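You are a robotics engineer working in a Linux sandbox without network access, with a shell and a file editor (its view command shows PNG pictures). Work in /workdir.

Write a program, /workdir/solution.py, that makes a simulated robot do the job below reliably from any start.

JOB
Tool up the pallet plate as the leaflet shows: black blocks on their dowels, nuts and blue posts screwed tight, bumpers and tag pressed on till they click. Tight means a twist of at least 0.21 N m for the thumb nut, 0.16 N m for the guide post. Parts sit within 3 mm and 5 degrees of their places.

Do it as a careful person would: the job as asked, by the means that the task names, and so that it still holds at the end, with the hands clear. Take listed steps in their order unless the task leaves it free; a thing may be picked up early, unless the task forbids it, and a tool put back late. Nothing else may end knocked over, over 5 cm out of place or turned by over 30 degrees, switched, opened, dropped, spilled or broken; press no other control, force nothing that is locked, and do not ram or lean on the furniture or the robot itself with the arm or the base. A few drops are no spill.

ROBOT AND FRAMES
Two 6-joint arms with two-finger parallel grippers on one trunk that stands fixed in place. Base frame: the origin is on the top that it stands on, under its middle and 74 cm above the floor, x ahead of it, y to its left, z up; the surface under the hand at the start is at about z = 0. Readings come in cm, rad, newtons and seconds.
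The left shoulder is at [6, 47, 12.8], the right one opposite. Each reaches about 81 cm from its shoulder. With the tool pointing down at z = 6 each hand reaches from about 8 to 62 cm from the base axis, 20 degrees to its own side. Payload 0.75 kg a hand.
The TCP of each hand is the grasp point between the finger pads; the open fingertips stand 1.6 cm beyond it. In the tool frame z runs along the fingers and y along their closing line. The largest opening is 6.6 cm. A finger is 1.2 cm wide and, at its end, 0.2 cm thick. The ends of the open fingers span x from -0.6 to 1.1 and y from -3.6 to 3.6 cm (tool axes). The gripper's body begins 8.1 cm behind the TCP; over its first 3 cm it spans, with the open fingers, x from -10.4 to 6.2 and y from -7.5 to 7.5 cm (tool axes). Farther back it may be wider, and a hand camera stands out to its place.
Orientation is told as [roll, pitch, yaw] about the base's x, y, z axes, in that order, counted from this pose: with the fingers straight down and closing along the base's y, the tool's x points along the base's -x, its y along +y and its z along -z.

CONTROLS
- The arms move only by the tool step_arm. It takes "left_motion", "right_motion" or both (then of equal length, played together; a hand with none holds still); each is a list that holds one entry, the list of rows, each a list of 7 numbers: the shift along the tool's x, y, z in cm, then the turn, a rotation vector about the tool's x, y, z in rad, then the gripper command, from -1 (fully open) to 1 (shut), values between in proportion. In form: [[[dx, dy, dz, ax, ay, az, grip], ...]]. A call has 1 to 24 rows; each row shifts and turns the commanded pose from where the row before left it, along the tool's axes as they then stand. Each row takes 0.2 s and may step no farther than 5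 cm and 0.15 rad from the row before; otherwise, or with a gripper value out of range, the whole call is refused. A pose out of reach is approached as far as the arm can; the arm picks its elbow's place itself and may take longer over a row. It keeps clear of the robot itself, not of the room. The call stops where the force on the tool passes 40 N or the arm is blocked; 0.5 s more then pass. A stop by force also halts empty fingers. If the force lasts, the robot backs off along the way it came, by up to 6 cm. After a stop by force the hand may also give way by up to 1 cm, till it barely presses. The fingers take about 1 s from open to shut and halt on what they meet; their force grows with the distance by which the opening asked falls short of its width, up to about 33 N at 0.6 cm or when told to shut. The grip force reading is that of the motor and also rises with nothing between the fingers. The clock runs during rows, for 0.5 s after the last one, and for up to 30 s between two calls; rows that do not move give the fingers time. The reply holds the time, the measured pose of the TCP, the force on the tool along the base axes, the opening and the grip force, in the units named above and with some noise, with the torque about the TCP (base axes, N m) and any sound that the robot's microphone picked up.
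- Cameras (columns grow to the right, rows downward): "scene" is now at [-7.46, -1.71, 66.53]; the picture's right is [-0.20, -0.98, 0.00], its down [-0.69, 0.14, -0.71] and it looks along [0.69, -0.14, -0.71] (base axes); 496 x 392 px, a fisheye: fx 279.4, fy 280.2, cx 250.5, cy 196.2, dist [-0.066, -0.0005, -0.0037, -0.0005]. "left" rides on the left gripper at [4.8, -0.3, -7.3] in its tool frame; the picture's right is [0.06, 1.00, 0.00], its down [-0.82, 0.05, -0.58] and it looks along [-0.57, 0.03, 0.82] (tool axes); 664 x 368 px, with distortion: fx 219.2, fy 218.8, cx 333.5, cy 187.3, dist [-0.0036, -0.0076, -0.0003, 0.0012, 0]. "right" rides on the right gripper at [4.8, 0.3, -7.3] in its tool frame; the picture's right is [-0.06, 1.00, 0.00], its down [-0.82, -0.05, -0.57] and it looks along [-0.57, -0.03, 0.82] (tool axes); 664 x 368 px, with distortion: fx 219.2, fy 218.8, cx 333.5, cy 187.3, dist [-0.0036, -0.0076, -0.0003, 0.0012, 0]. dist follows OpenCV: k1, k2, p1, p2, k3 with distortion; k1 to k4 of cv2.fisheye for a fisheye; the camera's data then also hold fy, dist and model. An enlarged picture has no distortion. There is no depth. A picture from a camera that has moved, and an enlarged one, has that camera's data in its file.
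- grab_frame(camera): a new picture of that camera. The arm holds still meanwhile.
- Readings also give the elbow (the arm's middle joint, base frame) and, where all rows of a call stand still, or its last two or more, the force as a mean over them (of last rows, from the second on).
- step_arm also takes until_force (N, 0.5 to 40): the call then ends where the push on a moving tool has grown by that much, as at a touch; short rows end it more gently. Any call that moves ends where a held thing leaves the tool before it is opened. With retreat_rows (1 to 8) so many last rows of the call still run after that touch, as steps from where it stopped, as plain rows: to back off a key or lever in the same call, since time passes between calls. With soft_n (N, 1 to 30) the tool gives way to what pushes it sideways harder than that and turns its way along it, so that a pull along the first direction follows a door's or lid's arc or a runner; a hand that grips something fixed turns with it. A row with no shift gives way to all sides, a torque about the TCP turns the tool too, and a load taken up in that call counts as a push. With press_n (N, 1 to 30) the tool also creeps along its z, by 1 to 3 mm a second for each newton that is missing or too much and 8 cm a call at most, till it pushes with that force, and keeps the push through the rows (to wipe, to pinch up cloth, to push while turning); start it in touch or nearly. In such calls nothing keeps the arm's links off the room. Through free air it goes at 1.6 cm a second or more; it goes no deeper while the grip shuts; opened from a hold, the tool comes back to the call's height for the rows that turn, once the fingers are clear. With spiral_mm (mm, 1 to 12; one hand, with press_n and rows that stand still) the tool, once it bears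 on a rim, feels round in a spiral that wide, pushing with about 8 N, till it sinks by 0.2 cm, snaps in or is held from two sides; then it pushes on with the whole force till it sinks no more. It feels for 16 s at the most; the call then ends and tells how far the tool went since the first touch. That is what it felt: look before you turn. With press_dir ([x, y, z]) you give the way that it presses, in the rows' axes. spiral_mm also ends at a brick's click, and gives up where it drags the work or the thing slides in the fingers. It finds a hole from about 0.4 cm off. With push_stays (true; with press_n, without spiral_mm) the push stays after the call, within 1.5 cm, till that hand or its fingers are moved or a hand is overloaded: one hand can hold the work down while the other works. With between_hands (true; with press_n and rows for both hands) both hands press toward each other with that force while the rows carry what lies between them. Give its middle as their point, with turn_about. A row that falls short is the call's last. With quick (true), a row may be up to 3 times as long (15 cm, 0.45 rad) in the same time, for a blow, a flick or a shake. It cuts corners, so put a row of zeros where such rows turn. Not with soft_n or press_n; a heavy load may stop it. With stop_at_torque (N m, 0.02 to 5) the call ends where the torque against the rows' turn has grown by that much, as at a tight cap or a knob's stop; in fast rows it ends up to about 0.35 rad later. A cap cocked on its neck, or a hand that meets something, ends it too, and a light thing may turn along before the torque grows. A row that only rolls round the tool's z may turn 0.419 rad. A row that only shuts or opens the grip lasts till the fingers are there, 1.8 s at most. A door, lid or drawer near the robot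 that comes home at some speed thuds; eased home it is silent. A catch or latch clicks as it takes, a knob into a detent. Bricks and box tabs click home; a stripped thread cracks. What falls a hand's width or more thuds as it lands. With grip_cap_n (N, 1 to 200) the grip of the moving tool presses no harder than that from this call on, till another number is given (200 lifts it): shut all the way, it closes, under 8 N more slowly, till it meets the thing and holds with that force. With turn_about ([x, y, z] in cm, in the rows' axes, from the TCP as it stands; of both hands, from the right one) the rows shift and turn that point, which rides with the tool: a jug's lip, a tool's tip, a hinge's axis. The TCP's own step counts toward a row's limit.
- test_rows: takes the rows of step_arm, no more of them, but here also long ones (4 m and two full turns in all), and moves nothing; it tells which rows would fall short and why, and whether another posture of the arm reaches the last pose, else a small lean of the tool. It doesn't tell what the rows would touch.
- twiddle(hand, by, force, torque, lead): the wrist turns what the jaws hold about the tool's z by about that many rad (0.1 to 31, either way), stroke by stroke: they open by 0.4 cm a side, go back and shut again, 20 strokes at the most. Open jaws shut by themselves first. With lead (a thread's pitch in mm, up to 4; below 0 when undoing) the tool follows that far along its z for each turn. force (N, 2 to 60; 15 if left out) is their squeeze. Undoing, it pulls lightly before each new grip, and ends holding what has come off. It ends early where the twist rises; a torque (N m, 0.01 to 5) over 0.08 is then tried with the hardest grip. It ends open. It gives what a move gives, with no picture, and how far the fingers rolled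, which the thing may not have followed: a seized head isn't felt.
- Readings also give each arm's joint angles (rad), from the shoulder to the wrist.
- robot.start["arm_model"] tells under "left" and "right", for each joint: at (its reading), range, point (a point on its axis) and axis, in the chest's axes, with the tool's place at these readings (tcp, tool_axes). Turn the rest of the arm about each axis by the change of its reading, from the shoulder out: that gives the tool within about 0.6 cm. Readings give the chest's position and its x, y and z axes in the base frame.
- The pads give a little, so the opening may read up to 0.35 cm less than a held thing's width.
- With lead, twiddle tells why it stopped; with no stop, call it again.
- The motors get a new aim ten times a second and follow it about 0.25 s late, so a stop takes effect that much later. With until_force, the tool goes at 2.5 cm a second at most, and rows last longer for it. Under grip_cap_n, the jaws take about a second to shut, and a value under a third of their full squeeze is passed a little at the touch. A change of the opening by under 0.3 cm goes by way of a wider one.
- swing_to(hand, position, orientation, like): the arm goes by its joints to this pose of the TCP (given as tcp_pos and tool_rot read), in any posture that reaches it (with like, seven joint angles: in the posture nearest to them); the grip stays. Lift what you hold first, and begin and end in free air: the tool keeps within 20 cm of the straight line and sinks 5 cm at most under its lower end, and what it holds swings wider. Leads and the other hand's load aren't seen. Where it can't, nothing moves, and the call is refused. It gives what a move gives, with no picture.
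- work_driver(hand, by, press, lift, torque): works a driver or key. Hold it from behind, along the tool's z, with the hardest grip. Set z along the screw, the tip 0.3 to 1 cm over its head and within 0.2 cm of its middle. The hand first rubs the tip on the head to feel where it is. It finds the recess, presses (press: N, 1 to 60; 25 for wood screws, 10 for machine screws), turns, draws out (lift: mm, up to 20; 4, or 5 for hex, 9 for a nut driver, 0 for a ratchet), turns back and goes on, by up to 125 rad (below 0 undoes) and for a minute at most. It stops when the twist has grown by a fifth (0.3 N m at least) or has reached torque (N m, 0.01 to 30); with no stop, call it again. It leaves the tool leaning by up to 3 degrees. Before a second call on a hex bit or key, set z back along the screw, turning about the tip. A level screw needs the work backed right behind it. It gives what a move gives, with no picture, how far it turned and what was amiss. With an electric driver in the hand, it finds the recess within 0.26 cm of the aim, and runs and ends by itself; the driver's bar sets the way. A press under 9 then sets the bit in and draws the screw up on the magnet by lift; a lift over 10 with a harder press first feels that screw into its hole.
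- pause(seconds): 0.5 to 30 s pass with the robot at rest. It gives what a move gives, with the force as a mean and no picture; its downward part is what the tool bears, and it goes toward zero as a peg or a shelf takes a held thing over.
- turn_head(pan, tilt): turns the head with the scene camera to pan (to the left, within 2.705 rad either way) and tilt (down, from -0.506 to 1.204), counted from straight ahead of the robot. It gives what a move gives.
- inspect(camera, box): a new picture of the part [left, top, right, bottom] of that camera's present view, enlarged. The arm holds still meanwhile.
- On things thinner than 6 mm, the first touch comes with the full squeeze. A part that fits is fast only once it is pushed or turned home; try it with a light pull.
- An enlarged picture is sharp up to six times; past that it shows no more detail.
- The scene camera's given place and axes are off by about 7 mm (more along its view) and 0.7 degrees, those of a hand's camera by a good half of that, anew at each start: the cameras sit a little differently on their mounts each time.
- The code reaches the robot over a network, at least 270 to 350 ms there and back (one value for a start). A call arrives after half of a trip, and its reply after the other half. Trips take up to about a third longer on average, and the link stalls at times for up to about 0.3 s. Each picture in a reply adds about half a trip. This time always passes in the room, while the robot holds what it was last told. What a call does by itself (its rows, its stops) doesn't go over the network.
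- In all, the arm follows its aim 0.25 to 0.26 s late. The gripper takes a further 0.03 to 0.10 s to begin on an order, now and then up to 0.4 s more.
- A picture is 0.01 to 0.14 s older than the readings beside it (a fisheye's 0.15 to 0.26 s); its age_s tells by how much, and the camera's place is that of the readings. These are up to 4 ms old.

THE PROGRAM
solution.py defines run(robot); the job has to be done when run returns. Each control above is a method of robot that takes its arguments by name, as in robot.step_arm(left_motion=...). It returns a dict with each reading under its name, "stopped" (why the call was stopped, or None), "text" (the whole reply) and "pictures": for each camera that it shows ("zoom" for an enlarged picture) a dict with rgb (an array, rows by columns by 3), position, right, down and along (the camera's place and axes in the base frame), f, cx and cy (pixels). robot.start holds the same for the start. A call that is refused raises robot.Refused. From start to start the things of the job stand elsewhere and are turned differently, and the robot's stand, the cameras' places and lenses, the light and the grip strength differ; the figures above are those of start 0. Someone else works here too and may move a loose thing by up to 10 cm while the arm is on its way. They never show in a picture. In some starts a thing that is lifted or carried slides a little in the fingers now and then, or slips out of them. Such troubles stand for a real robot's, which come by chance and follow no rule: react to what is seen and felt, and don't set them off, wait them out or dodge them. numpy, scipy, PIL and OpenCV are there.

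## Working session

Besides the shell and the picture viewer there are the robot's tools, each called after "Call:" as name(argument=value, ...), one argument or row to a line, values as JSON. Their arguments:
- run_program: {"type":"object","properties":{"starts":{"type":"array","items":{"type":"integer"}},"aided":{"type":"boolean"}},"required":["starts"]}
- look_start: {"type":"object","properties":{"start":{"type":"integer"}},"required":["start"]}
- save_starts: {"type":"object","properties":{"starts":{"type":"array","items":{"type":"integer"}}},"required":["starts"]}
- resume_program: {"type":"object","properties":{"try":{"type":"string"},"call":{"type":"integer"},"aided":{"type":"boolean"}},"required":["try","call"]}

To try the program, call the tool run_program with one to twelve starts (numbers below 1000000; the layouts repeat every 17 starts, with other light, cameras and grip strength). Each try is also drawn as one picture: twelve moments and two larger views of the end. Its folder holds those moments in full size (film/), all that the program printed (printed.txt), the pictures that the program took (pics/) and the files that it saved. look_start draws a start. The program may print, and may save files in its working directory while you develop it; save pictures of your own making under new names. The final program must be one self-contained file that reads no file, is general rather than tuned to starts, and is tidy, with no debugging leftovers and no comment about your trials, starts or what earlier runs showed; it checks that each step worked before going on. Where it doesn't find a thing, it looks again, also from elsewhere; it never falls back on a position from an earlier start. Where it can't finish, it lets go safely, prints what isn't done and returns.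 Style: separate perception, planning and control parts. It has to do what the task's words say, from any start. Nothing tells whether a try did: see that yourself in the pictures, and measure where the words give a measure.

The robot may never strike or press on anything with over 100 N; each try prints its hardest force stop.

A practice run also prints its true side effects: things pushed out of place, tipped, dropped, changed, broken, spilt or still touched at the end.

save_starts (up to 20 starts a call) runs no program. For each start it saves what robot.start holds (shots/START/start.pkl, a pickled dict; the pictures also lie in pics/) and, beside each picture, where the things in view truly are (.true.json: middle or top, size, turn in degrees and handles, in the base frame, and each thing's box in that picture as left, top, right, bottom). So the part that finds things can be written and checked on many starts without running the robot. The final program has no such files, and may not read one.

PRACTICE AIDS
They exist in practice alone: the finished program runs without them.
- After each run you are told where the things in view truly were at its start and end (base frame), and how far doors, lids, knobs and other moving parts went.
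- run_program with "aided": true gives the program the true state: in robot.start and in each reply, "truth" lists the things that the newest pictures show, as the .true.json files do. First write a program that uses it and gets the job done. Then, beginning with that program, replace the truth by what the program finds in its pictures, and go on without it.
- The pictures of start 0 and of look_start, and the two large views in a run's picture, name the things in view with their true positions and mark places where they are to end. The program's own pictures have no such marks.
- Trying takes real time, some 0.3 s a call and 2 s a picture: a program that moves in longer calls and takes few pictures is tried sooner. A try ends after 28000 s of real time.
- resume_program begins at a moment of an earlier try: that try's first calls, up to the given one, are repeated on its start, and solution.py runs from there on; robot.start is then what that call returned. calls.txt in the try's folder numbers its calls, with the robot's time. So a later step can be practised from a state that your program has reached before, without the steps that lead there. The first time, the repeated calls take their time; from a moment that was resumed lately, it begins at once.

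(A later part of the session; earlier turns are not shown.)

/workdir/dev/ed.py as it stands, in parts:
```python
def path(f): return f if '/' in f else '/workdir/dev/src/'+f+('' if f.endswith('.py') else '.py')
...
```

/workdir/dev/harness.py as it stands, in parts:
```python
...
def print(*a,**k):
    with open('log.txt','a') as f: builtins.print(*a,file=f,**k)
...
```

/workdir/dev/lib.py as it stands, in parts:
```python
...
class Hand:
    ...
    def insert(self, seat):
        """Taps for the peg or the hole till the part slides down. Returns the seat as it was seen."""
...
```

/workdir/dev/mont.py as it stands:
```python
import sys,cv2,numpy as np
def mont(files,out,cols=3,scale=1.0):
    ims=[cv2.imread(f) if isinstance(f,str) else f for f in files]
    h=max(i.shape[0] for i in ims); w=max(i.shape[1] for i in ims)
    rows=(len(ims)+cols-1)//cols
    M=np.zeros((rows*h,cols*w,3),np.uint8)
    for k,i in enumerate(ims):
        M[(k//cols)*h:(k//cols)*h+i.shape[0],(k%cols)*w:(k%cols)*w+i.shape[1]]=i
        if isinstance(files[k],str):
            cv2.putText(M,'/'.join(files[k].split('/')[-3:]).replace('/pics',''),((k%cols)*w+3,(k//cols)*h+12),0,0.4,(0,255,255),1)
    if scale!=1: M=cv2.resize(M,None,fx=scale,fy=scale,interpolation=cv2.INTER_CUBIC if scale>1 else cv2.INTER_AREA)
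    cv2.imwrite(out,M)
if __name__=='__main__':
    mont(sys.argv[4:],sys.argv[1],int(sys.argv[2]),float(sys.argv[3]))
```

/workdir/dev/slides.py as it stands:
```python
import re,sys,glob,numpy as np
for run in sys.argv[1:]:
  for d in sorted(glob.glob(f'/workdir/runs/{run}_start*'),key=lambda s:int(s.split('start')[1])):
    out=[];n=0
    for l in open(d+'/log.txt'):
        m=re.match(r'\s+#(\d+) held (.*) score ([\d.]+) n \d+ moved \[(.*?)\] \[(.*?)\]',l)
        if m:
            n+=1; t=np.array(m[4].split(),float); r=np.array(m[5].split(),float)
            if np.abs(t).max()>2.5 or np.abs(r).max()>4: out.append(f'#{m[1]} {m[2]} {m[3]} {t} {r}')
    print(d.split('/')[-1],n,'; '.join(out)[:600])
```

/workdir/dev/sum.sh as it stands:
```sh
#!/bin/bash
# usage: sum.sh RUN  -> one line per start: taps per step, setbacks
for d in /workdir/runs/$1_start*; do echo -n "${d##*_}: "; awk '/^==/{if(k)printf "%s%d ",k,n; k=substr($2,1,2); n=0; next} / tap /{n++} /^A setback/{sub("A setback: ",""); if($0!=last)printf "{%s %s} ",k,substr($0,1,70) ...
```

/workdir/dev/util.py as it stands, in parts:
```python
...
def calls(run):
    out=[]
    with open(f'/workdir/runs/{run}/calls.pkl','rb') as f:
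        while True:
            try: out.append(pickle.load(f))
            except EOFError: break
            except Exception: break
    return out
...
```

```bash
cd /workdir; dev/sum.sh 023; python3 dev/slides.py 023 | cut -c1-500
```

```text
start34: ta1 bu5 bu1 bu1 bu1 lo1 {sh it is not where it was seen.} <['short> sh1 nu1 nu1 pi1 pi1 lo1 lo1 ta1 po1 po1 | UNDONE [] t 1574.3 cpu 237
start35: <['bumper']> ta1 bu1 bu1 bu1 bu1 lo3 sh1 nu1 {nu the arm was stopped in row 8 (left hand): the held thing left the tool} {nu it is not where it was seen.} <['nut']> {nu it has left the fingers.} {nu it is not where it was seen.} <['nut']> {nu it is not to be found.} <['nut']> {nu it is not where it was seen.} <['nut']> {nu it is not to be found.} <['nut']> {.} <['nut']> {.} <['nut']> {.} nu1 | UNDONE ['nut', 'pin', 'pin', 'low block', 'low block', 'tall block', 'post', 'post'] t 4417.2 cpu 1074
start36: {ta it is not where it was seen.} <['tag']> ta1 bu1 bu1 bu1 bu1 lo1 sh1 nu1 nu1 pi1 pi1 lo1 lo1 ta1 po1 po1 | UNDONE [] t 1395.2 cpu 248
start37: ta1 bu1 bu1 bu1 bu1 lo1 sh1 nu1 {nu it cannot be brought to its seat as it is held.} nu1 pi1 pi1 lo1 lo3 ta2 po1 po1 | UNDONE [] t 1458.6 cpu 228
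start38: ta1 bu1 bu1 bu1 {bu it is harder to get at than it seemed.} {.} {.} <clear> {.} <clear> {bu no hand can take it.} <clear> {.} <clear> {.} <clear> {.} <clear> {.} <clear> {.} bu0 | UNDONE ['bumper', 'long bar', 'short bar', 'nut', 'nut', 'pin', 'pin', 'low block', 'low block', 'tall block', 'post', 'post'] t 583.3 cpu 125
start39: {ta it is not where it was seen.} <['tag']> ta1 bu1 bu1 bu1 {.} <['bumper']> bu1 lo1 sh1 nu1 nu1 pi1 pi1 lo1 lo1 ta1 po1 po1 | UNDONE [] t 1472.4 cpu 229
start40: <['nut']> ta1 bu1 {bu it is not where it was seen.} <['bumper']> bu1 bu1 bu1 lo5 sh1 nu1 nu1 {.} pi1 pi1 lo1 lo1 ta1 po1 po1 | UNDONE [] t 1988.3 cpu 355
start41: <['bumper']> ta1 bu1 bu1 bu1 bu1 lo1 sh1 nu1 nu1 pi1 pi1 lo1 lo1 ta1 po1 po1 | UNDONE [] t 1591.0 cpu 219
start43: ta1 bu1 bu1 bu1 bu1 lo1 sh2 nu1 nu1 pi1 pi1 lo1 lo1 ta1 po1 po1 | UNDONE [] t 1486.0 cpu 254
start45: <['bumper']> ta1 bu2 bu3 bu1 bu1 lo1 sh1 nu1 nu1 pi1 pi1 lo1 lo1 ta1 po1 po3 | UNDONE [] t 1439.0 cpu 211
start49: ta1 bu1 bu1 bu1 bu1 {lo it is harder to get at than it seemed.} lo1 sh1 nu1 nu1 pi1 pi1 lo1 lo1 ta1 po1 po1 | UNDONE [] t 1487.3 cpu 297
start50: <['nut']> ta1 bu2 bu3 bu1 bu1 {lo the fingers do not get down to it.} {.} {.} {.} lo6 sh2 nu1 nu1 pi1 pi1 lo1 {lo the arm was stopped in row 11 (right hand): the held thing left the to} {lo it is not where it was seen.} <['low> {lo it is not to be found.} <['low> {.} <['low> {.} <['low> {.} <['low> {.} <['low> {.} <['low> {.} <['low> {.} lo0 | UNDONE ['low block', 'tall block', 'post', 'post'] t 5407.3 cpu 1312
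023_start34 63 
023_start35 37 #75 short bar 0.89 [-0.7  0.1 -5.8] [-0.   0.3  0. ]; #88 nut 0.76 [ 1.3  5.6 -1.5] [ 0.1 -0.1 -0. ]
023_start36 54 #83 nut 0.69 [ 0.2  0.5 -2.9] [ 0. -0. -0.]
023_start37 59 #79 nut 0.64 [ 4.8  6.1 -2.4] [-0.1  0.1 -0. ]; #93 nut 0.70 [ 2.1  6.3 -2.7] [ 0.7  0.2 -0.1]
023_start38 18 
023_start39 56 #77 short bar 0.72 [ 2.1 -2.   1. ] [-10.2  -9.4  -0.1]; #78 short bar 0.78 [3.2 0.1 1.2] [  0.3 -21.   -0.1]; #100 nut 0.60 [-0.6 -0.7 -2.6] [-0.6 -0.1  0.1]
023_start40 63 #239 tall block 0.46 [-0.5  0.7 -3. ] [0.4 0.4 0.4]
023_start41 56 #85 nut 0.67 [-3.9 -5.7 -2.5] [-2.4  1.7  0. ]; #94 nut 0.40 [-5.9  0.2 -3.6] [-0.4 -5.6  0.1]; #135 tall block 0.45 [-0.8  0.7 -4.6] [0.5 0.7 0.8]
023_start43 57 
023_start45 58 
023_start49 56 #86 nut 0.61 [-0.8 -2.2 -4.9] [-0.7 -0.   0. ]; #95 nut 0.63 [ 0.1  1.  -3.4] [ 0.1  0.3 -0. ]; #108 pin 0.61 [ 0.1 -0.2 -4.1] [-1.2 -0.3  0. ]
023_start50 53 #124 short bar 0.82 [ 0.1 -0.1 -4.9] [ 0.  -2.2 -0.1]
```

```bash
cd /workdir; awk '/^== bumper/{n++} n==4' runs/023_start38/log.txt | grep -v "track" | cut -c1-230 | head -60; grep -h -B3 -A1 "passed its limit" runs/023_start*/log.txt | cut -c1-170 | head -60
```

```text
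== bumper [ 21.375 -12.73    1.2  ] t 465.9
  #52 measure bumper score 0.90 n 164 moved [ 0.4  0.8 -1.3] [ 0.1 -0.1 -0. ]
   [288 test_rows t=None]  right hand would fall short: row 4, 5, 6, 7, 8, 9, 10, 11 (row 4: the arm would meet the robot's body; short by 0.4 cm and 0.017 rad; another posture of the arm reaches the last pose)
   [289 test_rows t=None]  right hand would fall short: row 5, 6, 7, 8, 9, 10, 11 (row 5: the arm would meet the robot's body; short by 1.2 cm and 0.07 rad; another posture of the arm reaches the last pose)
   [290 test_rows t=None]  right hand would fall short: row 4, 5, 6, 7, 8, 9, 10, 11 (row 4: the arm would meet the robot's body; short by 0.5 cm and 0.035 rad; no clear posture reaches the last pose from here; it does with the to
   [291 test_rows t=None]  right hand would fall short: row 5, 6, 7, 8, 9, 10, 11 (row 5: the arm would meet the robot's body; short by 1.2 cm and 0.07 rad; no clear posture reaches the last pose from here; it does with the tool t
   [292 test_rows t=None]  right hand would fall short: row 4, 5, 6, 7, 8, 9, 10, 11 (row 4: the arm would meet the robot's body; short by 0.7 cm and 0.017 rad; no clear posture reaches the last pose from here; it does with the to
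   [293 test_rows t=None]  right hand would fall short: row 4, 5, 6, 7, 8, 9, 10, 11 (row 4: the arm would meet the robot's body; short by 0.8 cm and 0.035 rad; another posture of the arm reaches the last pose)
   [294 test_rows t=None]  right hand would fall short: row 4, 5, 6, 7, 8, 9, 10, 11 (row 4: the arm would meet the robot's body; short by 0.4 cm and 0.035 rad; another posture of the arm reaches the last pose)
   [295 test_rows t=None]  right hand would fall short: row 5, 6, 7, 8, 9, 10, 11 (row 5: the arm would meet the robot's body; short by 1.2 cm and 0.087 rad; another posture of the arm reaches the last pose)
   [296 test_rows t=None]  right hand would fall short: row 5, 6, 7, 8, 9, 10, 11 (row 5: the arm would meet the robot's body; short by 1.0 cm and 0.087 rad; another posture of the arm reaches the last pose)
A setback: it is harder to get at than it seemed.
  #54 measure bumper score 0.86 n 163 moved [ 0.1  0.  -0.4] [ 0. -0.  0.]
   [300 test_rows t=None]  right hand would fall short: row 4, 5, 6, 7, 8, 9, 10, 11 (row 4: the arm would meet the robot's body; short by 0.7 cm and 0.035 rad; no clear posture reaches the last pose from here; it does with the to
   [301 test_rows t=None]  right hand would fall short: row 4, 5, 6, 7, 8, 9, 10, 11 (row 4: the arm would meet the robot's body; short by 0.9 cm and 0.035 rad; no clear posture reaches the last pose from here; it does with the to
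   [302 test_rows t=None]  right hand would fall short: row 7, 8, 9, 10, 11 (row 7: the arm would meet the robot's body; short by 0.6 cm and 0.122 rad; no clear posture reaches the last pose from here; it does with the tool turned
   [303 test_rows t=None]  right hand would fall short: row 4, 5, 6, 7, 8, 9, 10, 11 (row 4: the arm would meet the robot's body; short by 0.7 cm and 0.07 rad; no clear posture reaches the last pose from here; it does with the too
   [304 test_rows t=None]  right hand would fall short: row 4, 5, 6, 7, 8, 9, 10, 11 (row 4: the arm would meet the robot's body; short by 0.2 cm and 0.105 rad; no clear posture reaches the last pose from here)
   [305 test_rows t=None]  right hand would fall short: row 4, 5, 6, 7, 8, 9, 10, 11 (row 4: the arm would meet the robot's body; short by 0.6 cm and 0.035 rad; no clear posture reaches the last pose from here; it does with the to
   [306 test_rows t=None]  right hand would fall short: row 7, 8, 9, 10, 11 (row 7: the arm would meet the robot's body; short by 0.5 cm and 0.105 rad; another posture of the arm reaches the last pose)
A setback: it is harder to get at than it seemed.
  #56 measure bumper score 0.80 n 170 moved [0.3 0.2 0.8] [-0.1 -0.   0. ]
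   [310 test_rows t=None]  right hand would fall short: row 3, 4, 5, 6, 7, 8, 9, 10, 11 (row 3: the arm would meet the robot's body; short by 0.3 cm and 0.122 rad; no clear posture reaches the last pose from here; it does with the
   [311 test_rows t=None]  right hand would fall short: row 6, 7, 8, 9, 10, 11 (row 6: the arm would meet the robot's body; short by 0.8 cm and 0.052 rad; no clear posture reaches the last pose from here; it does with the tool tur
   [312 test_rows t=None]  right hand would fall short: row 5, 6, 7, 8, 9, 10, 11 (row 5: the arm would meet the robot's body; short by 0.2 cm and 0.105 rad; another posture of the arm reaches the last pose)
A setback: it is harder to get at than it seemed.
   clear way
  #58 measure tall block score 0.71 n 311 moved [-0.2  0.1  0.8] [ 0.4 -0.3 -0.1]
   [317 test_rows t=None]  every row is in reach
   plan right tall block [ 26.4 -39.1   0.1] 2.03 2.03 [0.  0.  7.2 0.  0.  0. ] barred 0
  #59 measure tall block score 0.63 n 328 moved [-0.8 -0.9  0.6] [ 0.5  0.1 -0.1]
      sink [-1.1 -0.5  5.6] [-0.6 -0.2  3.1] [ 0.5 -0.7  0.6] [ 0.6 -0.  -0.4] F 4.2 t 533.1
  #60 held tall block score 0.52 n 282 moved [-0.3 -0.3  0.5] [ 0.6 -0.2  0.1]
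     grasp [0.073 0.03  7.041] [ 0.4 -0. ] 3.54
  #61 held tall block score 0.58 n 288 moved [-0.   0.2 -0.3] [ 0.1 -0.  -0.3]
     grasp [0.068 0.008 7.068] [0.4 0. ] 3.54
      sink [ 0.8 -2.9 13.9] [-0.   0.3 10.4] [-0.2  0.7  8.6] [0.3 0.4 6.6] F 10.4 t 553.6
  #63 measure bumper score 0.86 n 163 moved [ 0.3  0.4 -0.8] [ 0.  -0.1 -0. ]
   [341 test_rows t=None]  right hand would fall short: row 6, 7, 8, 9, 10, 11 (row 6: the arm would meet the robot's body; short by 0.8 cm and 0.07 rad; no clear posture reaches the last pose from here)
   [342 test_rows t=None]  right hand would fall short: row 6, 7, 8, 9, 10, 11 (row 6: the arm would meet the robot's body; short by 0.9 cm and 0.087 rad; no clear posture reaches the last pose from here)
   [343 test_rows t=None]  right hand would fall short: row 6, 7, 8, 9, 10, 11 (row 6: the arm would meet the robot's body; short by 0.9 cm and 0.105 rad; no clear posture reaches the last pose from here)
A setback: it is harder to get at than it seemed.
   clear way
A setback: no hand can take it.
   clear way
A setback: no hand can take it.
   clear way
A setback: no hand can take it.
   clear way
A setback: no hand can take it.
   clear way
A setback: no hand can take it.
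   clear way
A setback: no hand can take it.
UNDONE ['bumper', 'long bar', 'short bar', 'nut', 'nut', 'pin', 'pin', 'low block', 'low block', 'tall block', 'post', 'post'] t 583.3 cpu 125
  #15 held tag score 0.70 n 111 moved [-0.2 -0.1 -0.2] [-0.3  0.4 -0. ]
     grasp [0.235 0.043 1.801] [ 0.6 -0.9] 2.88
   tap 0 aim [0. 0.] 0.0 touch [-0.4  0.1] at [-0.6 -0.1 -0. ]
   [89 step_arm t=141.8]  stopped in row 2: the force on the tool passed its limit at 40 N (the readings are from after the stop); RESET
== bumper [38.653 22.105  1.2  ] t 143.7
--
  #32 held bumper score 0.54 n 97 moved [0.  0.  0.1] [ 0.2 -0.1 -0. ]
     grasp [0.113 0.036 1.831] [1.5 0.2] 1.85
   tap 0 aim [0. 0.] 0.0 touch [-1.7 -0.7] at [-1.7 -0.7  1.5]
   [161 step_arm t=282.1]  stopped in row 2: the force on the tool passed its limit at 40 N (the readings are from after the stop); RESET
== bumper [20.142 22.498  1.2  ] t 284.1
--
     grasp [ 0.229 -0.012  1.838] [ 0.7 -0.4] 2.89
   tap 0 aim [0. 0.] 0.0 touch [-0.3 -0.2] at [-0.4 -0.2  1.3]
   [268 step_arm t=538.2]  heard: snap
   [270 step_arm t=540.6]  stopped in row 2: the force on the tool passed its limit at 40 N (the readings are from after the stop); RESET
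== bumper [38.448 21.663  1.2  ] t 542.5
--
  #115 held bumper score 0.58 n 108 moved [ 0.1  0.1 -0.1] [-0.  -0.1  0. ]
     grasp [ 0.286 -0.019  2.059] [0.1 0.1] 1.88
   tap 0 aim [0. 0.] 0.0 touch [-0.   0.4] at [ 0.   0.4 -1.1]
   [335 step_arm t=669.2]  stopped in row 2: the force on the tool passed its limit at 40 N (the readings are from after the stop); RESET
== bumper [21.548 21.707  1.2  ] t 671.2
--
  #140 held bumper score 0.66 n 142 moved [-0.  0. -0.] [ 0.1  0.1 -0. ]
     grasp [0.145 0.023 1.84 ] [ 0.5 -0.3] 1.92
   tap 0 aim [0. 0.] 0.0 touch [0.1 0.3] at [ 0.1  0.3 -0.4]
   [445 step_arm t=886.9]  stopped in row 2: the force on the tool passed its limit at 40 N (the readings are from after the stop); RESET
== bumper [ 21.456 -13.313   1.2  ] t 889.1
--
  #148 held bumper score 0.49 n 103 moved [0.1 0.4 1.4] [-1.1 -0.2 -0. ]
     grasp [0.333 0.021 1.896] [1.2 0. ] 1.86
   tap 0 aim [0. 0.] 0.0 touch [-0.2 -0.2] at [-0.2  0.   1. ]
   [482 step_arm t=943.7]  stopped in row 2: the force on the tool passed its limit at 40 N (the readings are from after the stop); RESET
== long bar [29.984 16.445  1.2  ] t 945.7
--
  #46 held bumper score 0.65 n 128 moved [-0.   0.   0.1] [0.2 0.  0. ]
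     grasp [-0.017  0.011  2.066] [17.2 -0.2] 1.88
   tap 0 aim [0. 0.] 0.0 touch [-0.2  0.1] at [-0.2  0.1  1.2]
   [259 step_arm t=424.2]  stopped in row 2: the force on the tool passed its limit at 40 N (the readings are from after the stop); RESET
== bumper [ 21.111 -12.234   1.2  ] t 426.1
--
  #49 held bumper score 0.62 n 131 moved [-0.1  0.2 -0.1] [ 0.4  0.1 -0. ]
     grasp [-0.041  0.006  2.039] [17.2 -0. ] 1.88
   tap 0 aim [0. 0.] 0.0 touch [0.1 0.4] at [-0.2  0.3  0.7]
   [253 step_arm t=504.9]  stopped in row 2: the force on the tool passed its limit at 40 N (the readings are from after the stop); RESET
== bumper [ 21.366 -16.356   1.2  ] t 506.7
--
  #59 held bumper score 0.54 n 109 moved [ 0.1  0.1 -0.1] [-0.  -0.1 -0. ]
     grasp [ 0.146 -0.001  2.044] [ 0.4 -0.1] 1.91
   tap 1 aim [ 0.2 -0.2] 0.0 touch [ 1.5 -1.6] at [ 2.  -1.5  1.1]
   [223 step_arm t=378.0]  stopped in row 2: the force on the tool passed its limit at 40 N (the readings are from after the stop); RESET
== bumper [20.232 23.29   1.2  ] t 379.9
```

```bash
cd /workdir; grep -B9 -A22 -m1 "left the tool" runs/023_start35/log.txt | grep -v "      ? " | cut -c1-170; echo ------; grep -B7 -A8 -m1 "left the tool" runs/023_start50/log.txt | cut -c1-170; echo -----; grep -B4 -A3 "do not get down" runs/023_start50/log.txt | grep -v track | cut -c1-170
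```

```text
     track nut 0.62 [-0.1  0. ]
     track pin 0.71 [-0. -0.]
  #90 measure nut score 0.64 n 166 moved [ 1.3  0.3 -1. ] [-0.  0.  0.]
   [456 test_rows t=None]  every row is in reach
   plan left nut [11.8  8.9 -0.1] 2.01 1.99 [ 0.05 -0.01  1.95  0.    0.   -0.26] barred 0
  #91 measure nut score 0.54 n 178 moved [0.4 0.7 2. ] [0.  0.1 0. ]
      sink [0.9 1.2 7.5] [0.7 0.7 4.7] [-0.7 -0.9  2.2] [-1.   0.9 -0.9] F 2.1 t 801.3
  #92 held nut score 0.61 n 139 moved [ 0.6 -0.1 -1.2] [-0.   0.3  0. ]
     grasp [-0.169  0.002  1.958] [0.3 0. ] 2.62
   [468 step_arm t=808.4]  stopped in row 8: the held thing left the tool; RESET
A setback: the arm was stopped in row 8 (left hand): the held thing left the tool; the commanded pose is now the measured one.
     track nut 0.26 [-1.2  0.7]
     track pin 0.64 [-0.  -0.2]
  #94 measure nut score 0.00 n 124 moved [ -3.8 -37.5   1.7] [ 0. -0.  0.]
A setback: it is not where it was seen.
   seek ['nut'] [] 823.7
     track pin 0.73 [0.2 0.2]
   sought [] 839.5
   relay
     track pin 0.66 [0.1 0.1]
     track nut 0.52 [-0.4 -0.1]
  #98 measure nut score 0.50 n 150 moved [ 1.  -0.1 -3.6] [-0. -0. -0.]
------
  #176 measure low block score 0.88 n 252 moved [ 0.3  0.3 -2.8] [-0.1  0.1  0.1]
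   [789 test_rows t=None]  every row is in reach
   plan right low block [ 20.2 -45.7  -0.3] 0.6 0.13 [-0.   -1.04  2.44  0.24  0.24 -1.56] barred 0
  #177 measure low block score 0.77 n 326 moved [1.1 0.5 1.4] [ 0.4 -0.8  0. ]
      sink [-1.3  0.4  6.5] [-0.6 -0.2  3.7] [-0.   0.1  1.1] [-0.1 -0.  -0.9] F 3.2 t 1428.3
  #178 held low block score 0.63 n 273 moved [-0.5 -0.  -0.2] [-0.3  0.1 -0.4]
     grasp [0.349 0.02  2.557] [16.8  0.1] 4.73
   [801 step_arm t=1436.3]  stopped in row 11: the held thing left the tool; RESET
A setback: the arm was stopped in row 11 (right hand): the held thing left the tool; the commanded pose is now the measured one.
     track low block 0.09 [-1.5 -2.6]
      ? low block [255 135] 1.3 0.42 110 [ 24.1 -41.8]
      ? low block [450 321] 1.03 0.57 51 [ 47.6 -27.9]
      ? low block [438 291] 1.03 0.57 51 [ 47.6 -27.9]
      ? low block [261 129] 0.97 0.05 110 [ 23.2 -42.4]
      ? tall block [261 129] 0.97 0.07 250 [ 22.6 -39.4]
      ? low block [435 303] 1.03 0.09 71 [ 47.3 -29.2]
-----
   [387 test_rows t=None]  every row is in reach
   plan left long bar [42.3 16.1  0.1] 0.23 0.37 [0.2 0.  2.1 0.  0.  0. ] barred 0
  #93 measure long bar score 0.88 n 153 moved [ 0.2  0.1 -0.9] [-0.1  0.  -0. ]
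      sink [ 0.6 -0.5  9. ] [ 0.4 -0.1  7.8] [ 0.3 -0.   7.9] F 8.5 t 696.4
A setback: the fingers do not get down to it.
  #95 measure long bar score 0.91 n 176 moved [ 0.   0.1 -1.1] [ 0.1 -0.   0. ]
   [399 test_rows t=None]  every row is in reach
   plan left long bar [42.3 16.1 -0.1] -0.07 -0.2 [-0.2   0.    2.1   0.    0.    3.14] barred 0
  #96 measure long bar score 0.87 n 143 moved [ 0.7 -0.5  1.1] [0.1 0.  0. ]
      sink [-0.3 -0.1  8.2] [-0.3 -0.1  7.8] [-0.2  0.   7.8] F 10.8 t 722.9
A setback: the fingers do not get down to it.
  #98 measure long bar score 0.94 n 176 moved [ 0.5 -0.5 -0.6] [-0.  0.  0.]
   [411 test_rows t=None]  every row is in reach
   plan left long bar [42.2 16.1 -0.1] -0.75 -0.79 [3.05 0.   2.13 0.   0.45 0.  ] barred 0
  #99 measure long bar score 0.93 n 143 moved [0.2 1.  0.9] [-0.2  0.   0. ]
      sink [-1.1 -1.4  9. ] [-0.8 -0.6  7.3] [-0.9 -0.2  6.2] [-0.8 -0.3  6.3] F 8.4 t 750.0
A setback: the fingers do not get down to it.
  #101 measure long bar score 0.94 n 176 moved [ 0.1 -0.2 -0.2] [-0.1  0.   0. ]
   [423 test_rows t=None]  every row is in reach
   plan left long bar [42.3 16.1  0. ] -0.68 -0.71 [0.2 0.  2.1 0.  0.  0. ] barred 0
  #102 measure long bar score 0.91 n 133 moved [-0.2 -0.3 -0.2] [-0.1  0.   0.1]
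      sink [-0.1  0.   8.4] [-0.  0.  8.] [0.1 0.  8. ] F 10.5 t 771.1
A setback: the fingers do not get down to it.
  #104 measure long bar score 0.91 n 176 moved [-0.2  0.3 -1.1] [ 0.1 -0.   0. ]
   [435 test_rows t=None]  every row is in reach
```

```bash
cd /workdir; cat > dev/t8.py <<'EOF'
import sys; sys.path.insert(0,'dev')
from util import *
def around(run,n,a=4,b=2):
    C=calls(run)
    for k in range(n-a,n+b):
        name,kw,r=C[k]
        if name!='step_arm': continue
        h='left' if 'left_motion' in kw else 'right'
        rows=np.array(kw[h+'_motion'][0])
        print(k,{a:b for a,b in kw.items() if 'motion' not in a and a!='press_dir'},len(rows),'sum',rows[:,:3].sum(0),'grip',rows[:,6].round(2)[[0,-1]],'tcp',r[h+'_tcp_pos'],'F',r[h+'_contact_force'],'w',r[h+'_width'],r['t'],(r['stopped'] or '')[:30])
    print()
around('023_start39',89,5); around('023_start40',161,5); around('023_start45',259,5); around('023_start49',253,5)
C=calls('023_start38')
for k in (288,290,292,293,296,300,304): print(C[k][2]['text'][:400])
print(C[0][2]['arm_model']['right']['range'])
EOF
python3 dev/t8.py; cat dev/e10.py | head -50
```

```text
85 {} 3 sum [2.428 0.202 0.227] grip [1. 1.] tcp [20.74, 4.55, 6.06] F [1.1, -9.7, -1.8] w 2.87 156.8 
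87 {} 4 sum [-0.401 -0.56   2.162] grip [1. 1.] tcp [20.82, 4.41, 5.05] F [1.3, -1.9, 3.2] w 2.87 159.5 
88 {} 1 sum [0.099 0.04  0.243] grip [1. 1.] tcp [20.98, 4.45, 4.83] F [0.6, -1.4, 3.8] w 2.87 160.5 
89 {} 1 sum [-0.072  0.028  0.243] grip [1. 1.] tcp [21.0, 4.46, 4.52] F [0.0, 0.7, 2.8] w 2.87 161.6 
90 {} 1 sum [-0.096  0.038  0.243] grip [1. 1.] tcp [20.95, 4.27, 4.36] F [-0.1, -2.2, 2.9] w 2.87 162.6 

156 {} 9 sum [-20.347  -7.788  -0.488] grip [-1. -1.] tcp [46.24, -28.16, 17.96] F [-10.2, -4.3, -4.0] w 6.59 282.8 
158 {} 11 sum [16.831 18.368  0.557] grip [-1. -1.] tcp [22.99, -23.24, 18.13] F [5.6, 5.7, 1.3] w 6.59 287.7 
160 {} 10 sum [ -7.259 -21.846  -0.618] grip [-1. -1.] tcp [40.14, -36.72, 17.75] F [-8.8, -1.7, -4.1] w 6.59 293.0 
162 {} 7 sum [-12.199   8.385   0.001] grip [-1. -1.] tcp [49.42, -25.24, 17.99] F [-12.6, -6.2, -4.5] w 6.59 297.6 

254 {} 1 sum [-0.095 -0.001  0.337] grip [1. 1.] tcp [37.7, -11.92, 3.23] F [-2.5, -3.8, 4.5] w 1.88 418.7 
255 {} 1 sum [-0.095 -0.001  0.337] grip [1. 1.] tcp [37.7, -11.92, 3.21] F [-2.3, -2.3, 9.8] w 1.88 419.7 
257 {'press_n': 20} 3 sum [0. 0. 0.] grip [1. 1.] tcp [37.7, -11.9, 3.18] F [-1.3, -0.6, 23.2] w 1.86 421.8 
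258 {} 1 sum [0. 0. 0.] grip [1. 1.] tcp [37.7, -11.9, 3.18] F [-2.7, 0.1, 23.2] w 1.86 422.9 
259 {} 2 sum [0. 0. 0.] grip [1.   0.03] tcp [37.74, -11.81, 2.8] F [-1.4, -0.7, 1.5] w 2.27 424.2 stopped in row 2 (right hand):
260 {} 5 sum [ 1.19  -0.214 -4.984] grip [0.03 0.03] tcp [37.69, -11.87, 6.8] F [0.2, 1.4, -5.6] w 3.21 426.1 

248 {} 1 sum [-0.078 -0.003  0.34 ] grip [1. 1.] tcp [37.32, -16.83, 3.19] F [0.9, 0.4, 6.0] w 1.88 499.6 
249 {} 1 sum [-0.078 -0.003  0.34 ] grip [1. 1.] tcp [37.3, -16.86, 3.1] F [-0.1, -0.2, 10.9] w 1.88 500.6 
251 {'press_n': 20} 3 sum [0. 0. 0.] grip [1. 1.] tcp [37.29, -16.87, 3.06] F [-2.0, -1.5, 22.6] w 1.88 502.6 
252 {} 1 sum [0. 0. 0.] grip [1. 1.] tcp [37.29, -16.87, 3.05] F [-2.9, -1.1, 23.0] w 1.88 503.6 
253 {} 2 sum [0. 0. 0.] grip [1.   0.04] tcp [37.39, -16.82, 2.72] F [-0.3, 0.2, 0.3] w 2.3 504.9 stopped in row 2 (right hand):
254 {} 5 sum [ 0.938 -0.217 -5.022] grip [0.04 0.04] tcp [37.34, -16.87, 6.84] F [0.4, 0.8, -5.3] w 3.2 506.7 

right hand would fall short: row 4, 5, 6, 7, 8, 9, 10, 11 (row 4: the arm would meet the robot's body; short by 0.4 cm and 0.017 rad; another posture of the arm reaches the last pose)
right hand would fall short: row 4, 5, 6, 7, 8, 9, 10, 11 (row 4: the arm would meet the robot's body; short by 0.5 cm and 0.035 rad; no clear posture reaches the last pose from here; it does with the tool turned by [-0.506, 0.017, 0.122] rad about the base axes)
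right hand would fall short: row 4, 5, 6, 7, 8, 9, 10, 11 (row 4: the arm would meet the robot's body; short by 0.7 cm and 0.017 rad; no clear posture reaches the last pose from here; it does with the tool turned by [-0.244, -0.07, 0.035] rad about the base axes)
right hand would fall short: row 4, 5, 6, 7, 8, 9, 10, 11 (row 4: the arm would meet the robot's body; short by 0.8 cm and 0.035 rad; another posture of the arm reaches the last pose)
right hand would fall short: row 5, 6, 7, 8, 9, 10, 11 (row 5: the arm would meet the robot's body; short by 1.0 cm and 0.087 rad; another posture of the arm reaches the last pose)
right hand would fall short: row 4, 5, 6, 7, 8, 9, 10, 11 (row 4: the arm would meet the robot's body; short by 0.7 cm and 0.035 rad; no clear posture reaches the last pose from here; it does with the tool turned by [-0.471, 0.157, 0.157] rad about the base axes)
right hand would fall short: row 4, 5, 6, 7, 8, 9, 10, 11 (row 4: the arm would meet the robot's body; short by 0.2 cm and 0.105 rad; no clear posture reaches the last pose from here)
[[-3.05433, 3.05433], [-1.81514, 1.22173], [0.0, 0.0], [0.03491, 3.10669], [-3.05433, 3.05433], [-1.8326, 2.19911], [-3.05433, 3.05433]]
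def run(robot):
    robot=Rec(robot,False); a=Arm(robot,'right'); a.swing(a.joints_for(tool_at(32,-47,14,0))); out=[]; first=True
    for bearing in (0.7,):
      for z in (2,8.6):
        for lean in (0,0.15,0.3,0.5):
          for roll in np.arange(-165,180,30) if lean else np.arange(-165,180,15):
            def P(r,zz): return pose_of((6,-47,0),(0,0,bearing))@pose_of((r,0,zz),(0,lean,0))@upright(0,0,0,np.radians(roll))@TOOL_DOWN
            poses=[a.aim,P(28,z)]+[P(r,z) for r in np.arange(22,6.9,-0.75)]
            rows=[[*map(float,twist_of(inverse(p)@q)),-1] for p,q in zip(poses,poses[1:])]
            r=robot.test_rows(right_motion=[rows])
            out.append((bearing,z,lean,roll,r['text']))
            if first: print({k:v for k,v in r.items() if k!='pictures'}); first=False
    pickle.dump(out,open('out.pkl','wb'))
```

```bash
cd /workdir; cat > dev/t8.py <<'EOF'
import sys; sys.path.insert(0,'dev')
from util import *
for run in ('023_start45','023_start40','023_start34'):
  C=calls(run)
  for k,(name,kw,r) in enumerate(C):
    if 'press_n' in kw:
        h='left' if 'left_motion' in kw else 'right'
        s=[]
        for j in range(k-2,k+5):
            n2,kw2,r2=C[j]
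            if n2=='step_arm' and h+'_motion' in kw2:
                rows=np.array(kw2[h+'_motion'][0]); s.append('%sdz%.2f z%.2f F%.0f w%.1f%s'%('P%d '%kw2['press_n'] if 'press_n' in kw2 else '',rows[:,2].sum(),r2[h+'_tcp_pos'][2],r2[h+'_contact_force'][2],r2[h+'_width'],'!' if r2['stopped'] else ''))
        print(k,' | '.join(s),'RESET' if 'now the measured' in r['text'] else '')
  if run.endswith('45'): print([l for l in C[257][2]['text'].split('\n') if not l.startswith(('left_','right_'))])
EOF
python3 dev/t8.py
```

```text
90 dz0.35 z3.19 F5 w2.9 | P20 dz0.00 z3.14 F24 w2.9 | dz0.00 z3.14 F24 w2.9 | dz0.00 z2.93 F16 w4.1 | dz-4.55 z4.66 F-6 w4.2 | dz-5.38 z11.42 F-2 w6.6 
123 dz0.32 z4.47 F13 w1.8 | P15 dz0.00 z4.46 F17 w1.9 | dz0.00 z4.47 F16 w1.9 | dz-1.88 z4.53 F-5 w1.9 
139 dz0.18 z3.29 F10 w1.9 | P20 dz0.00 z3.29 F24 w1.9 | dz0.00 z3.29 F25 w1.9 | dz0.00 z3.33 F20 w3.1 | dz-5.06 z6.12 F-6 w3.1 | dz0.00 z6.30 F-4 w0.0 
153 dz0.15 z4.85 F8 w0.0 | dz0.15 z4.85 F10 w0.0 | P22 dz0.00 z4.83 F27 w0.0 | dz0.00 z4.83 F27 w0.0 | dz-4.36 z6.67 F-5 w0.0 | dz2.50 z6.23 F3 w0.0 
165 dz0.15 z4.83 F9 w0.0 | dz0.15 z4.83 F12 w0.0 | P30 dz0.00 z4.81 F35 w0.0 | dz0.00 z4.81 F34 w0.0 | dz-4.38 z6.19 F-5 w0.0 | dz0.00 z6.22 F-0 w6.6 
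219 dz0.21 z3.59 F16 w1.9 | P20 dz0.00 z3.55 F26 w1.9 | dz0.00 z3.55 F23 w1.9 | dz0.00 z3.39 F27 w2.9 | dz-3.92 z7.09 F-7 w3.2 | dz-4.74 z27.25 F2 w6.5 
257 dz0.34 z3.21 F10 w1.9 | P20 dz0.00 z3.18 F23 w1.9 | dz0.00 z3.18 F23 w1.9 | dz0.00 z2.80 F2 w2.3! | dz-4.98 z6.80 F-6 w3.2 | dz-8.36 z18.28 F4 w6.6 
294 dz0.29 z3.07 F11 w1.9 | P20 dz0.00 z3.04 F26 w1.9 | dz0.00 z3.04 F24 w1.9 | dz0.00 z2.58 F13 w3.2 | dz-4.17 z6.02 F-8 w3.2 | dz-3.09 z22.94 F-6 w6.6 
['t: 421.8', "right joints allow a turn about the tool's z of: [3.84, -2.094]", 'chest position: [0.01, -0.01, 12.78]', 'chest axes: [[1.0, 0.0, 0.0003], [0.0, 1.0, -0.0001], [-0.0003, 0.0001, 1.0]]', 'head pan, tilt: [0.794, 1.056]']
268 dz0.35 z3.30 F5 w2.9 | P20 dz0.00 z3.16 F24 w2.9 | dz0.00 z3.15 F24 w2.9 | dz0.00 z2.96 F-0 w3.1! | dz-4.53 z6.47 F-6 w4.2 | dz-17.99 z27.92 F-7 w6.6 
333 dz0.31 z3.29 F10 w1.9 | P20 dz0.00 z3.27 F25 w1.9 | dz0.00 z3.26 F24 w1.9 | dz0.00 z2.81 F0 w2.4! | dz-5.06 z6.97 F-6 w3.2 | dz-18.87 z28.03 F6 w6.5 
406 dz0.35 z3.36 F11 w1.9 | P20 dz0.00 z3.32 F25 w1.9 | dz0.00 z3.31 F25 w1.9 | dz0.00 z2.86 F16 w3.2 | dz-4.93 z6.68 F-5 w3.2 | dz-18.11 z27.13 F5 w6.6 
443 dz0.35 z3.10 F10 w1.9 | P20 dz0.00 z3.08 F22 w1.9 | dz0.00 z3.08 F22 w1.9 | dz0.00 z2.87 F2 w2.1! | dz-5.37 z7.22 F-5 w3.2 | dz-7.55 z15.83 F4 w6.6 
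480 dz0.35 z3.29 F10 w1.9 | P20 dz0.00 z3.26 F23 w1.9 | dz0.00 z3.25 F22 w1.9 | dz0.00 z2.85 F3 w2.3! | dz-5.21 z7.35 F-6 w3.2 | dz-21.12 z28.04 F4 w6.6 
87 dz0.30 z2.87 F9 w2.9 | P20 dz0.00 z2.85 F22 w2.9 | dz0.00 z2.84 F20 w2.9 | dz0.00 z2.72 F16 w4.2 | dz-4.67 z4.04 F-5 w4.2 | dz-15.92 z26.32 F4 w6.6 
192 dz0.29 z3.09 F12 w1.9 | P20 dz0.00 z3.00 F20 w1.8 | dz0.00 z2.98 F21 w1.8 | dz0.00 z2.74 F14 w3.1 | dz-5.24 z5.19 F-5 w3.2 | dz-17.00 z26.54 F3 w6.6 
258 dz0.35 z3.18 F14 w1.9 | P20 dz0.00 z3.08 F21 w1.9 | dz0.00 z3.05 F22 w1.9 | dz0.00 z2.72 F17 w3.1 | dz-5.08 z6.03 F-6 w3.2 | dz-17.15 z26.90 F3 w6.6 
295 dz0.35 z3.25 F14 w1.9 | P20 dz0.00 z3.14 F22 w1.9 | dz0.00 z3.13 F21 w1.9 | dz0.00 z2.88 F19 w3.1 | dz-5.12 z5.96 F-7 w3.2 | dz-6.19 z13.59 F4 w6.6 
330 dz0.35 z3.22 F14 w1.9 | P20 dz0.00 z3.04 F20 w1.8 | dz0.00 z3.00 F21 w1.8 | dz0.00 z2.88 F24 w3.0 | dz-5.12 z6.66 F-7 w3.2 | dz-5.56 z12.93 F-3 w6.6 
```

```bash
cd /workdir; awk '/^== bumper/{n++} n==1||n==2' runs/023_start45/log.txt | grep -v "track" | cut -c1-170 | tail -n +5 | head -75; for d in runs/023_start*; do echo -n "$d $(grep -c 'heard: snap' $d/log.txt) $(grep -c 'pop' $d/log.txt); "; done
```

```text
  #20 measure bumper score 0.65 n 184 moved [-0.5 -0.3  0. ] [-0.1 -0.1 -0. ]
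      sink [-0.8  0.9  7.1] [-0.4  0.8  5.2] [ 1.6 -0.5  3.1] [ 0.9 -0.2 -0.2] F 3.0 t 195.4
  #21 held bumper score 0.56 n 114 moved [ 0.4 -0.6 -0.3] [-0.4 -0.3 -0. ]
     grasp [ 0.622 -0.008  1.735] [-24.2   0.1] 1.85
  #22 held bumper score 0.54 n 113 moved [-0.2 -0.6 -0.1] [ 0.9  0.2 -0. ]
     grasp [ 0.684 -0.008  1.713] [-23.4  -0.2] 1.84
  #23 plate score 0.41 n 193 moved [ 0.2 -1.4  2.3] [-0.  -0.2 -0.1]
  #24 target score 0.54 n 124 moved [-0.2 -1.  -0.1] [ 0.  0. -0.]
      sink [-1.   1.  19.6] [ 0.2  1.1 16.8] [ 2.3 -1.8 14.8] [ 1.7 -1.8 12.7] [ 2.  -1.9 12.5] F 13.0 t 218.3
  #25 held bumper score 0.56 n 113 moved [-0.   0.1  0.3] [ 2.7 -0.5  0. ]
     grasp [ 0.666 -0.003  1.691] [-21.   -0.4] 1.84
  #26 held bumper score 0.60 n 114 moved [ 0.   0.1 -0. ] [ 0.1 -0.   0. ]
     grasp [ 0.66  -0.001  1.693] [-20.9  -0.5] 1.86
   tap 0 aim [0. 0.] 0.0 touch [ 1.7 -1.8] at [ 3.8 -2.1  9.8]
      sink [ 0.1  0.6 10.7] [0.2 0.9 7.5] [-0.2  1.1  4.7] [0.3 1.2 2. ] [0.  1.3 1.2] F 9.6 t 236.3
  #27 held bumper score 0.59 n 114 moved [0. 0. 0.] [ 0.1 -0.2  0. ]
     grasp [ 0.658 -0.004  1.692] [-20.7  -0.3] 1.86
   tap 1 aim [0. 0.] 0.0 touch [0.3 1.2] at [ 0.   1.3 -1.8]
      sink [-0.7 -0.8  6.6] [-1.  -0.6  2.5] [-1.3 -0.4  1.2] [-1.3 -0.4  1.1] [-1.3 -0.4  1.1] F 10.4 t 254.9
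      sink [ 0.  -1.4  7.8] [-0.5 -1.   4.5] [-0.  -1.2  1. ] [-0.  -1.2  0.9] [ 0.1 -1.3  0.9] F 12.2 t 269.4
  #28 seated score 0.79 n 177 moved [-0.2  0.9 -0.9] [ 0.4 -0.   0. ]
== bumper [20.655 22.783  1.2  ] t 276.1
  #30 measure bumper score 0.70 n 174 moved [ 0.4 -0.3 -0.7] [-0.  0. -0.]
   [173 test_rows t=None]  every row is in reach
   plan left bumper [ 19.3 -19.3  -0.1] 0.77 0.78 [-0.04  0.15  2.06 -0.39 -0.51 -1.27] barred 0
  #31 measure bumper score 0.63 n 185 moved [-0.2  0.1 -0.1] [-0.1 -0.   0. ]
      sink [-2.5  1.   6.7] [-0.4  0.7  3.2] [-0.   1.4 -0.5] F 0.9 t 308.6
  #32 held bumper score 0.56 n 121 moved [ 0.  -0.7  0.1] [-0.2 -0.3  0. ]
     grasp [ 0.979 -0.016  1.837] [-32.4   0.6] 1.89
  #33 held bumper score 0.58 n 120 moved [-0.2  0.1 -0.1] [0.1 0.  0. ]
     grasp [ 1.002 -0.015  1.834] [-32.4   0.5] 1.89
  #34 plate score 0.37 n 421 moved [-1.8  0.7  1.8] [-0.4  0.1  0.5]
  #35 target score 0.28 n 124 moved [ 1.3 -0.3  0.1] [0. 0. 0.]
      sink [-0.2  1.4 19.9] [ 0.3  0.1 17.9] [-0.2 -0.4 15.3] [-0.3 -1.4 14.4] [ 1.5 -2.6 14. ] F 14.8 t 331.1
  #36 held bumper score 0.57 n 121 moved [-0.7  0.2  0.2] [0.8 3.  0. ]
     grasp [ 1.05  -0.014  1.781] [-34.9   0.6] 1.89
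   tap 0 aim [0. 0.] 0.0 touch [-0.3 -1.4] at [ 0.9 -2.4 11.2]
      sink [-1.4  1.  22.1] [-0.1  0.1 20.3] [-0.1  0.5 18.4] [ 0.3  0.4 15.7] [ 0.8 -0.9 14.4] F 10.2 t 340.6
  #37 held bumper score 0.58 n 120 moved [-0.  0.  0.] [0.1 0.  0. ]
     grasp [ 1.052 -0.013  1.78 ] [-35.    0.5] 1.89
   tap 1 aim [0. 0.] 0.0 touch [ 0.8 -0.9] at [ 0.8 -0.9 11.4]
   [216 step_arm t=354.6]  heard: snap
      sink [ 2.2 -1.7 12.7] [ 2.7 -2.   8.1] [ 3.1 -2.2  5. ] [ 3.3 -2.4  2.7] [ 3.8 -2.6  2.5] F 15.6 t 355.6
  #38 held bumper score 0.56 n 120 moved [-0.7  0.2  0.2] [0.5 2.9 0. ]
     grasp [ 1.099 -0.016  1.719] [-37.3   0.7] 1.89
   tap 2 aim [0.  0.2] 0.0 touch [ 3.3 -2.1] at [ 3.1 -2.1 -0.3]
runs/023_start34 5 0; runs/023_start35 5 0; runs/023_start36 5 0; runs/023_start37 5 0; runs/023_start38 3 0; runs/023_start39 5 0; runs/023_start40 5 0; runs/023_start41 5 0; runs/023_start43 5 0; runs/023_start45 4 0; runs/023_start49 5 0; runs/023_start50 5 0; 
```

```bash
cd /workdir; cat > dev/t8.py <<'EOF'
import sys; sys.path.insert(0,'dev')
from util import *
C=calls('023_start45')
for j in list(range(116,142)):
    n2,kw2,r2=C[j]
    h='right' if ('right_motion' in kw2 or kw2.get('hand')=='right' or kw2.get('camera')=='right') else 'left'
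    T=[t for t in (r2.get('truth') or {}).get('things',[]) if 'bumper' in t['name']] if isinstance(r2.get('truth'),dict) else [t for t in (r2.get('truth') or []) if 'bumper' in t['name']]
    T=[(t['centre'],t['tilt'],t['foot_top_z']) for t in T if t['centre'][2]>1.5]
    print(j,n2,r2.get('t'),r2.get(h+'_tcp_pos'),r2.get(h+'_contact_force'),T if n2=='inspect' else '')
print(T, [t for t in (C[140][2].get('truth') or [])][:1] if not isinstance(C[140][2].get('truth'),dict) else C[140][2]['truth'].keys())
EOF
python3 dev/t8.py | cut -c1-260; for r in 020 021; do for d in runs/${r}_start*; do echo -n "${d##*/} $(grep -c 'heard: snap' $d/log.txt); "; done; done
```

```text
116 step_arm 212.9 [38.01, 22.61, 5.55] [0.5, -1.3, 3.5] 
117 step_arm 214.0 [38.09, 22.67, 5.19] [-2.0, 2.6, 3.0] 
118 step_arm 215.1 [38.21, 22.67, 4.91] [-3.1, 4.0, 2.6] 
119 step_arm 216.1 [38.4, 22.4, 4.7] [0.3, -0.7, 3.1] 
120 step_arm 217.2 [38.35, 22.4, 4.49] [-0.9, -0.3, 4.7] 
121 step_arm 218.3 [38.37, 22.39, 4.47] [1.3, -3.3, 13.0] 
122 inspect None None None [([38.1, 22.1, 3.4], 2, [2.3, 4.4])]
123 step_arm 220.4 [38.47, 22.38, 4.46] [1.0, -3.2, 17.4] 
124 step_arm 221.4 [38.54, 22.36, 4.47] [1.1, -3.1, 15.8] 
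125 inspect None None None [([38.2, 22.0, 3.4], 2, [2.3, 4.4])]
126 step_arm 223.9 [38.27, 22.5, 4.53] [-0.1, -0.2, -5.1] 
127 swing_to 225.1 [38.11, 22.52, 6.73] [-0.6, -1.4, -5.6] 
128 step_arm 226.7 [38.16, 22.54, 5.44] [1.0, 0.1, 3.1] 
129 step_arm 227.8 [38.18, 22.67, 5.17] [-1.9, 1.0, 1.7] 
130 step_arm 228.8 [38.18, 22.71, 5.07] [-0.5, -1.2, 3.6] 
131 step_arm 229.9 [38.22, 22.63, 4.77] [1.6, -1.0, 2.7] 
132 step_arm 231.0 [38.2, 22.63, 4.65] [1.1, -1.3, 3.8] 
133 step_arm 232.0 [38.21, 22.71, 4.24] [0.3, -0.3, 5.0] 
134 step_arm 233.1 [38.22, 22.74, 3.92] [-0.1, -0.7, 3.5] 
135 step_arm 234.1 [38.18, 22.76, 3.64] [1.1, -1.0, 3.5] 
136 step_arm 235.2 [38.23, 22.77, 3.37] [-0.4, -0.7, 5.7] 
137 step_arm 236.3 [38.2, 22.78, 3.29] [0.3, -1.3, 9.6] 
138 inspect None None None [([37.9, 22.4, 2.2], 1, [1.2, 3.2])]
139 step_arm 238.3 [38.19, 22.77, 3.29] [-3.3, -1.5, 23.8] 
140 step_arm 239.4 [38.19, 22.77, 3.29] [-3.2, -0.4, 24.8] 
141 step_arm 240.8 [38.75, 22.64, 3.33] [-0.2, 0.5, 19.9] 
[([37.9, 22.4, 2.2], 0, [1.2, 3.2])] [{'name': 'long nest bar', 'centre': [6.2, 30.3, 1.1], 'size': [4.4, 14.8, 2.2], 'yaw': 49.0, 'tilt': 0, 'foot_top_z': [0.0, 2.2]}]
020_start0 5; 020_start1 5; 020_start2 5; 020_start3 5; 021_start1 5; 021_start10 5; 021_start11 5; 021_start12 5; 021_start13 5; 021_start14 5; 021_start4 1; 021_start5 5; 021_start6 5; 021_start7 5; 021_start8 5; 021_start9 5; 
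```

```bash
cd /workdir; cat > dev/t8.py <<'EOF'
import sys; sys.path.insert(0,'dev')
from util import *
for run in ('023_start45','023_start34','023_start36','023_start43','023_start49'):
  C=calls(run); print(run)
  for k,(name,kw,r) in enumerate(C):
    if 'snap' in r.get('text',''):
        h='left' if 'left_motion' in kw else 'right'
        z0=[C[j][2][h+'_tcp_pos'][2] for j in range(k,k+6) if 'press_n' in C[j][1]]
        z0=z0[0] if z0 else 0
        s=[]
        for j in range(k-5,k+3):
            n2,kw2,r2=C[j]
            if n2=='step_arm' and h+'_motion' in kw2:
                s.append('%s%.1f/%.0f%s'%('P' if 'press_n' in kw2 else '',10*(r2[h+'_tcp_pos'][2]-z0),r2[h+'_contact_force'][2],'*' if j==k else ''))
        print('  ',k,' '.join(s))
EOF
python3 dev/t8.py | cut -c1-260
```

```text
023_start45
   88 12.5/4 9.9/4 6.7/3 4.6/3 1.8/4 0.5/5* P0.0/24
   216 13.9/4 12.1/5 10.4/6 5.9/5 2.8/4 0.6/9* 0.4/16
   254 15.0/3 11.5/3 8.7/3 6.9/4 3.9/4 0.5/4* 0.3/10
   292 14.8/4 11.4/4 9.2/6 4.8/6 1.6/6 0.3/11* P0.0/26
023_start34
   84 12.7/4 11.1/4 8.4/4 5.8/5 2.2/3 0.3/6* 0.2/9
   189 13.9/5 11.8/4 10.0/6 5.1/5 2.2/4 0.9/9* 0.9/12
   255 15.2/4 13.6/3 11.0/3 7.2/4 4.7/6 1.9/6* 1.0/14
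   292 14.9/4 13.0/4 11.1/4 6.5/2 3.8/3 1.3/5* 1.1/14
   328 15.7/4 13.0/4 11.0/5 6.9/3 4.0/4 1.8/14* P0.0/20
023_start36
   93 12.4/3 11.2/3 8.4/4 6.3/3 3.4/4 0.9/9* P0.0/23
   130 13.3/5 10.5/4 7.9/4 3.9/4 1.4/5 0.2/11* P0.0/24
   196 14.0/3 11.7/4 9.6/4 5.4/4 3.0/3 1.4/13* P0.0/24
   233 13.2/2 9.9/3 8.2/5 4.3/3 1.7/6 0.5/9* P0.0/23
   268 14.8/3 12.2/4 10.4/5 6.4/4 3.2/5 0.8/6* 0.6/16
023_start43
   90 7.6/3 5.4/1 4.2/5 1.4/6 P0.0/20* -0.1/20 0.1/15
   153 14.4/4 12.4/5 8.5/3 5.4/3 2.1/6 1.0/8* P0.0/21
   216 16.2/3 13.0/4 11.3/3 7.5/4 4.8/4 2.0/7* 1.5/14
   253 14.5/2 12.2/4 9.6/3 6.3/3 2.5/3 0.7/6* 0.4/14
   291 13.7/4 11.0/3 8.6/4 4.8/4 1.3/6 0.3/17* P0.0/25
023_start49
   83 14.5/4 11.8/3 9.1/2 7.1/4 3.6/3 1.8/6* 1.2/11
   149 14.8/2 12.2/4 9.8/4 5.8/4 2.8/6 1.8/9* P0.0/20
   212 16.3/5 13.3/3 10.2/5 7.2/4 3.3/5 1.4/11* P0.0/26
   249 12.5/4 10.0/4 7.3/3 3.6/5 1.3/6 0.4/11* P0.0/23
   285 16.9/4 14.0/4 12.1/4 8.0/3 4.7/4 2.3/9* 2.2/18
```

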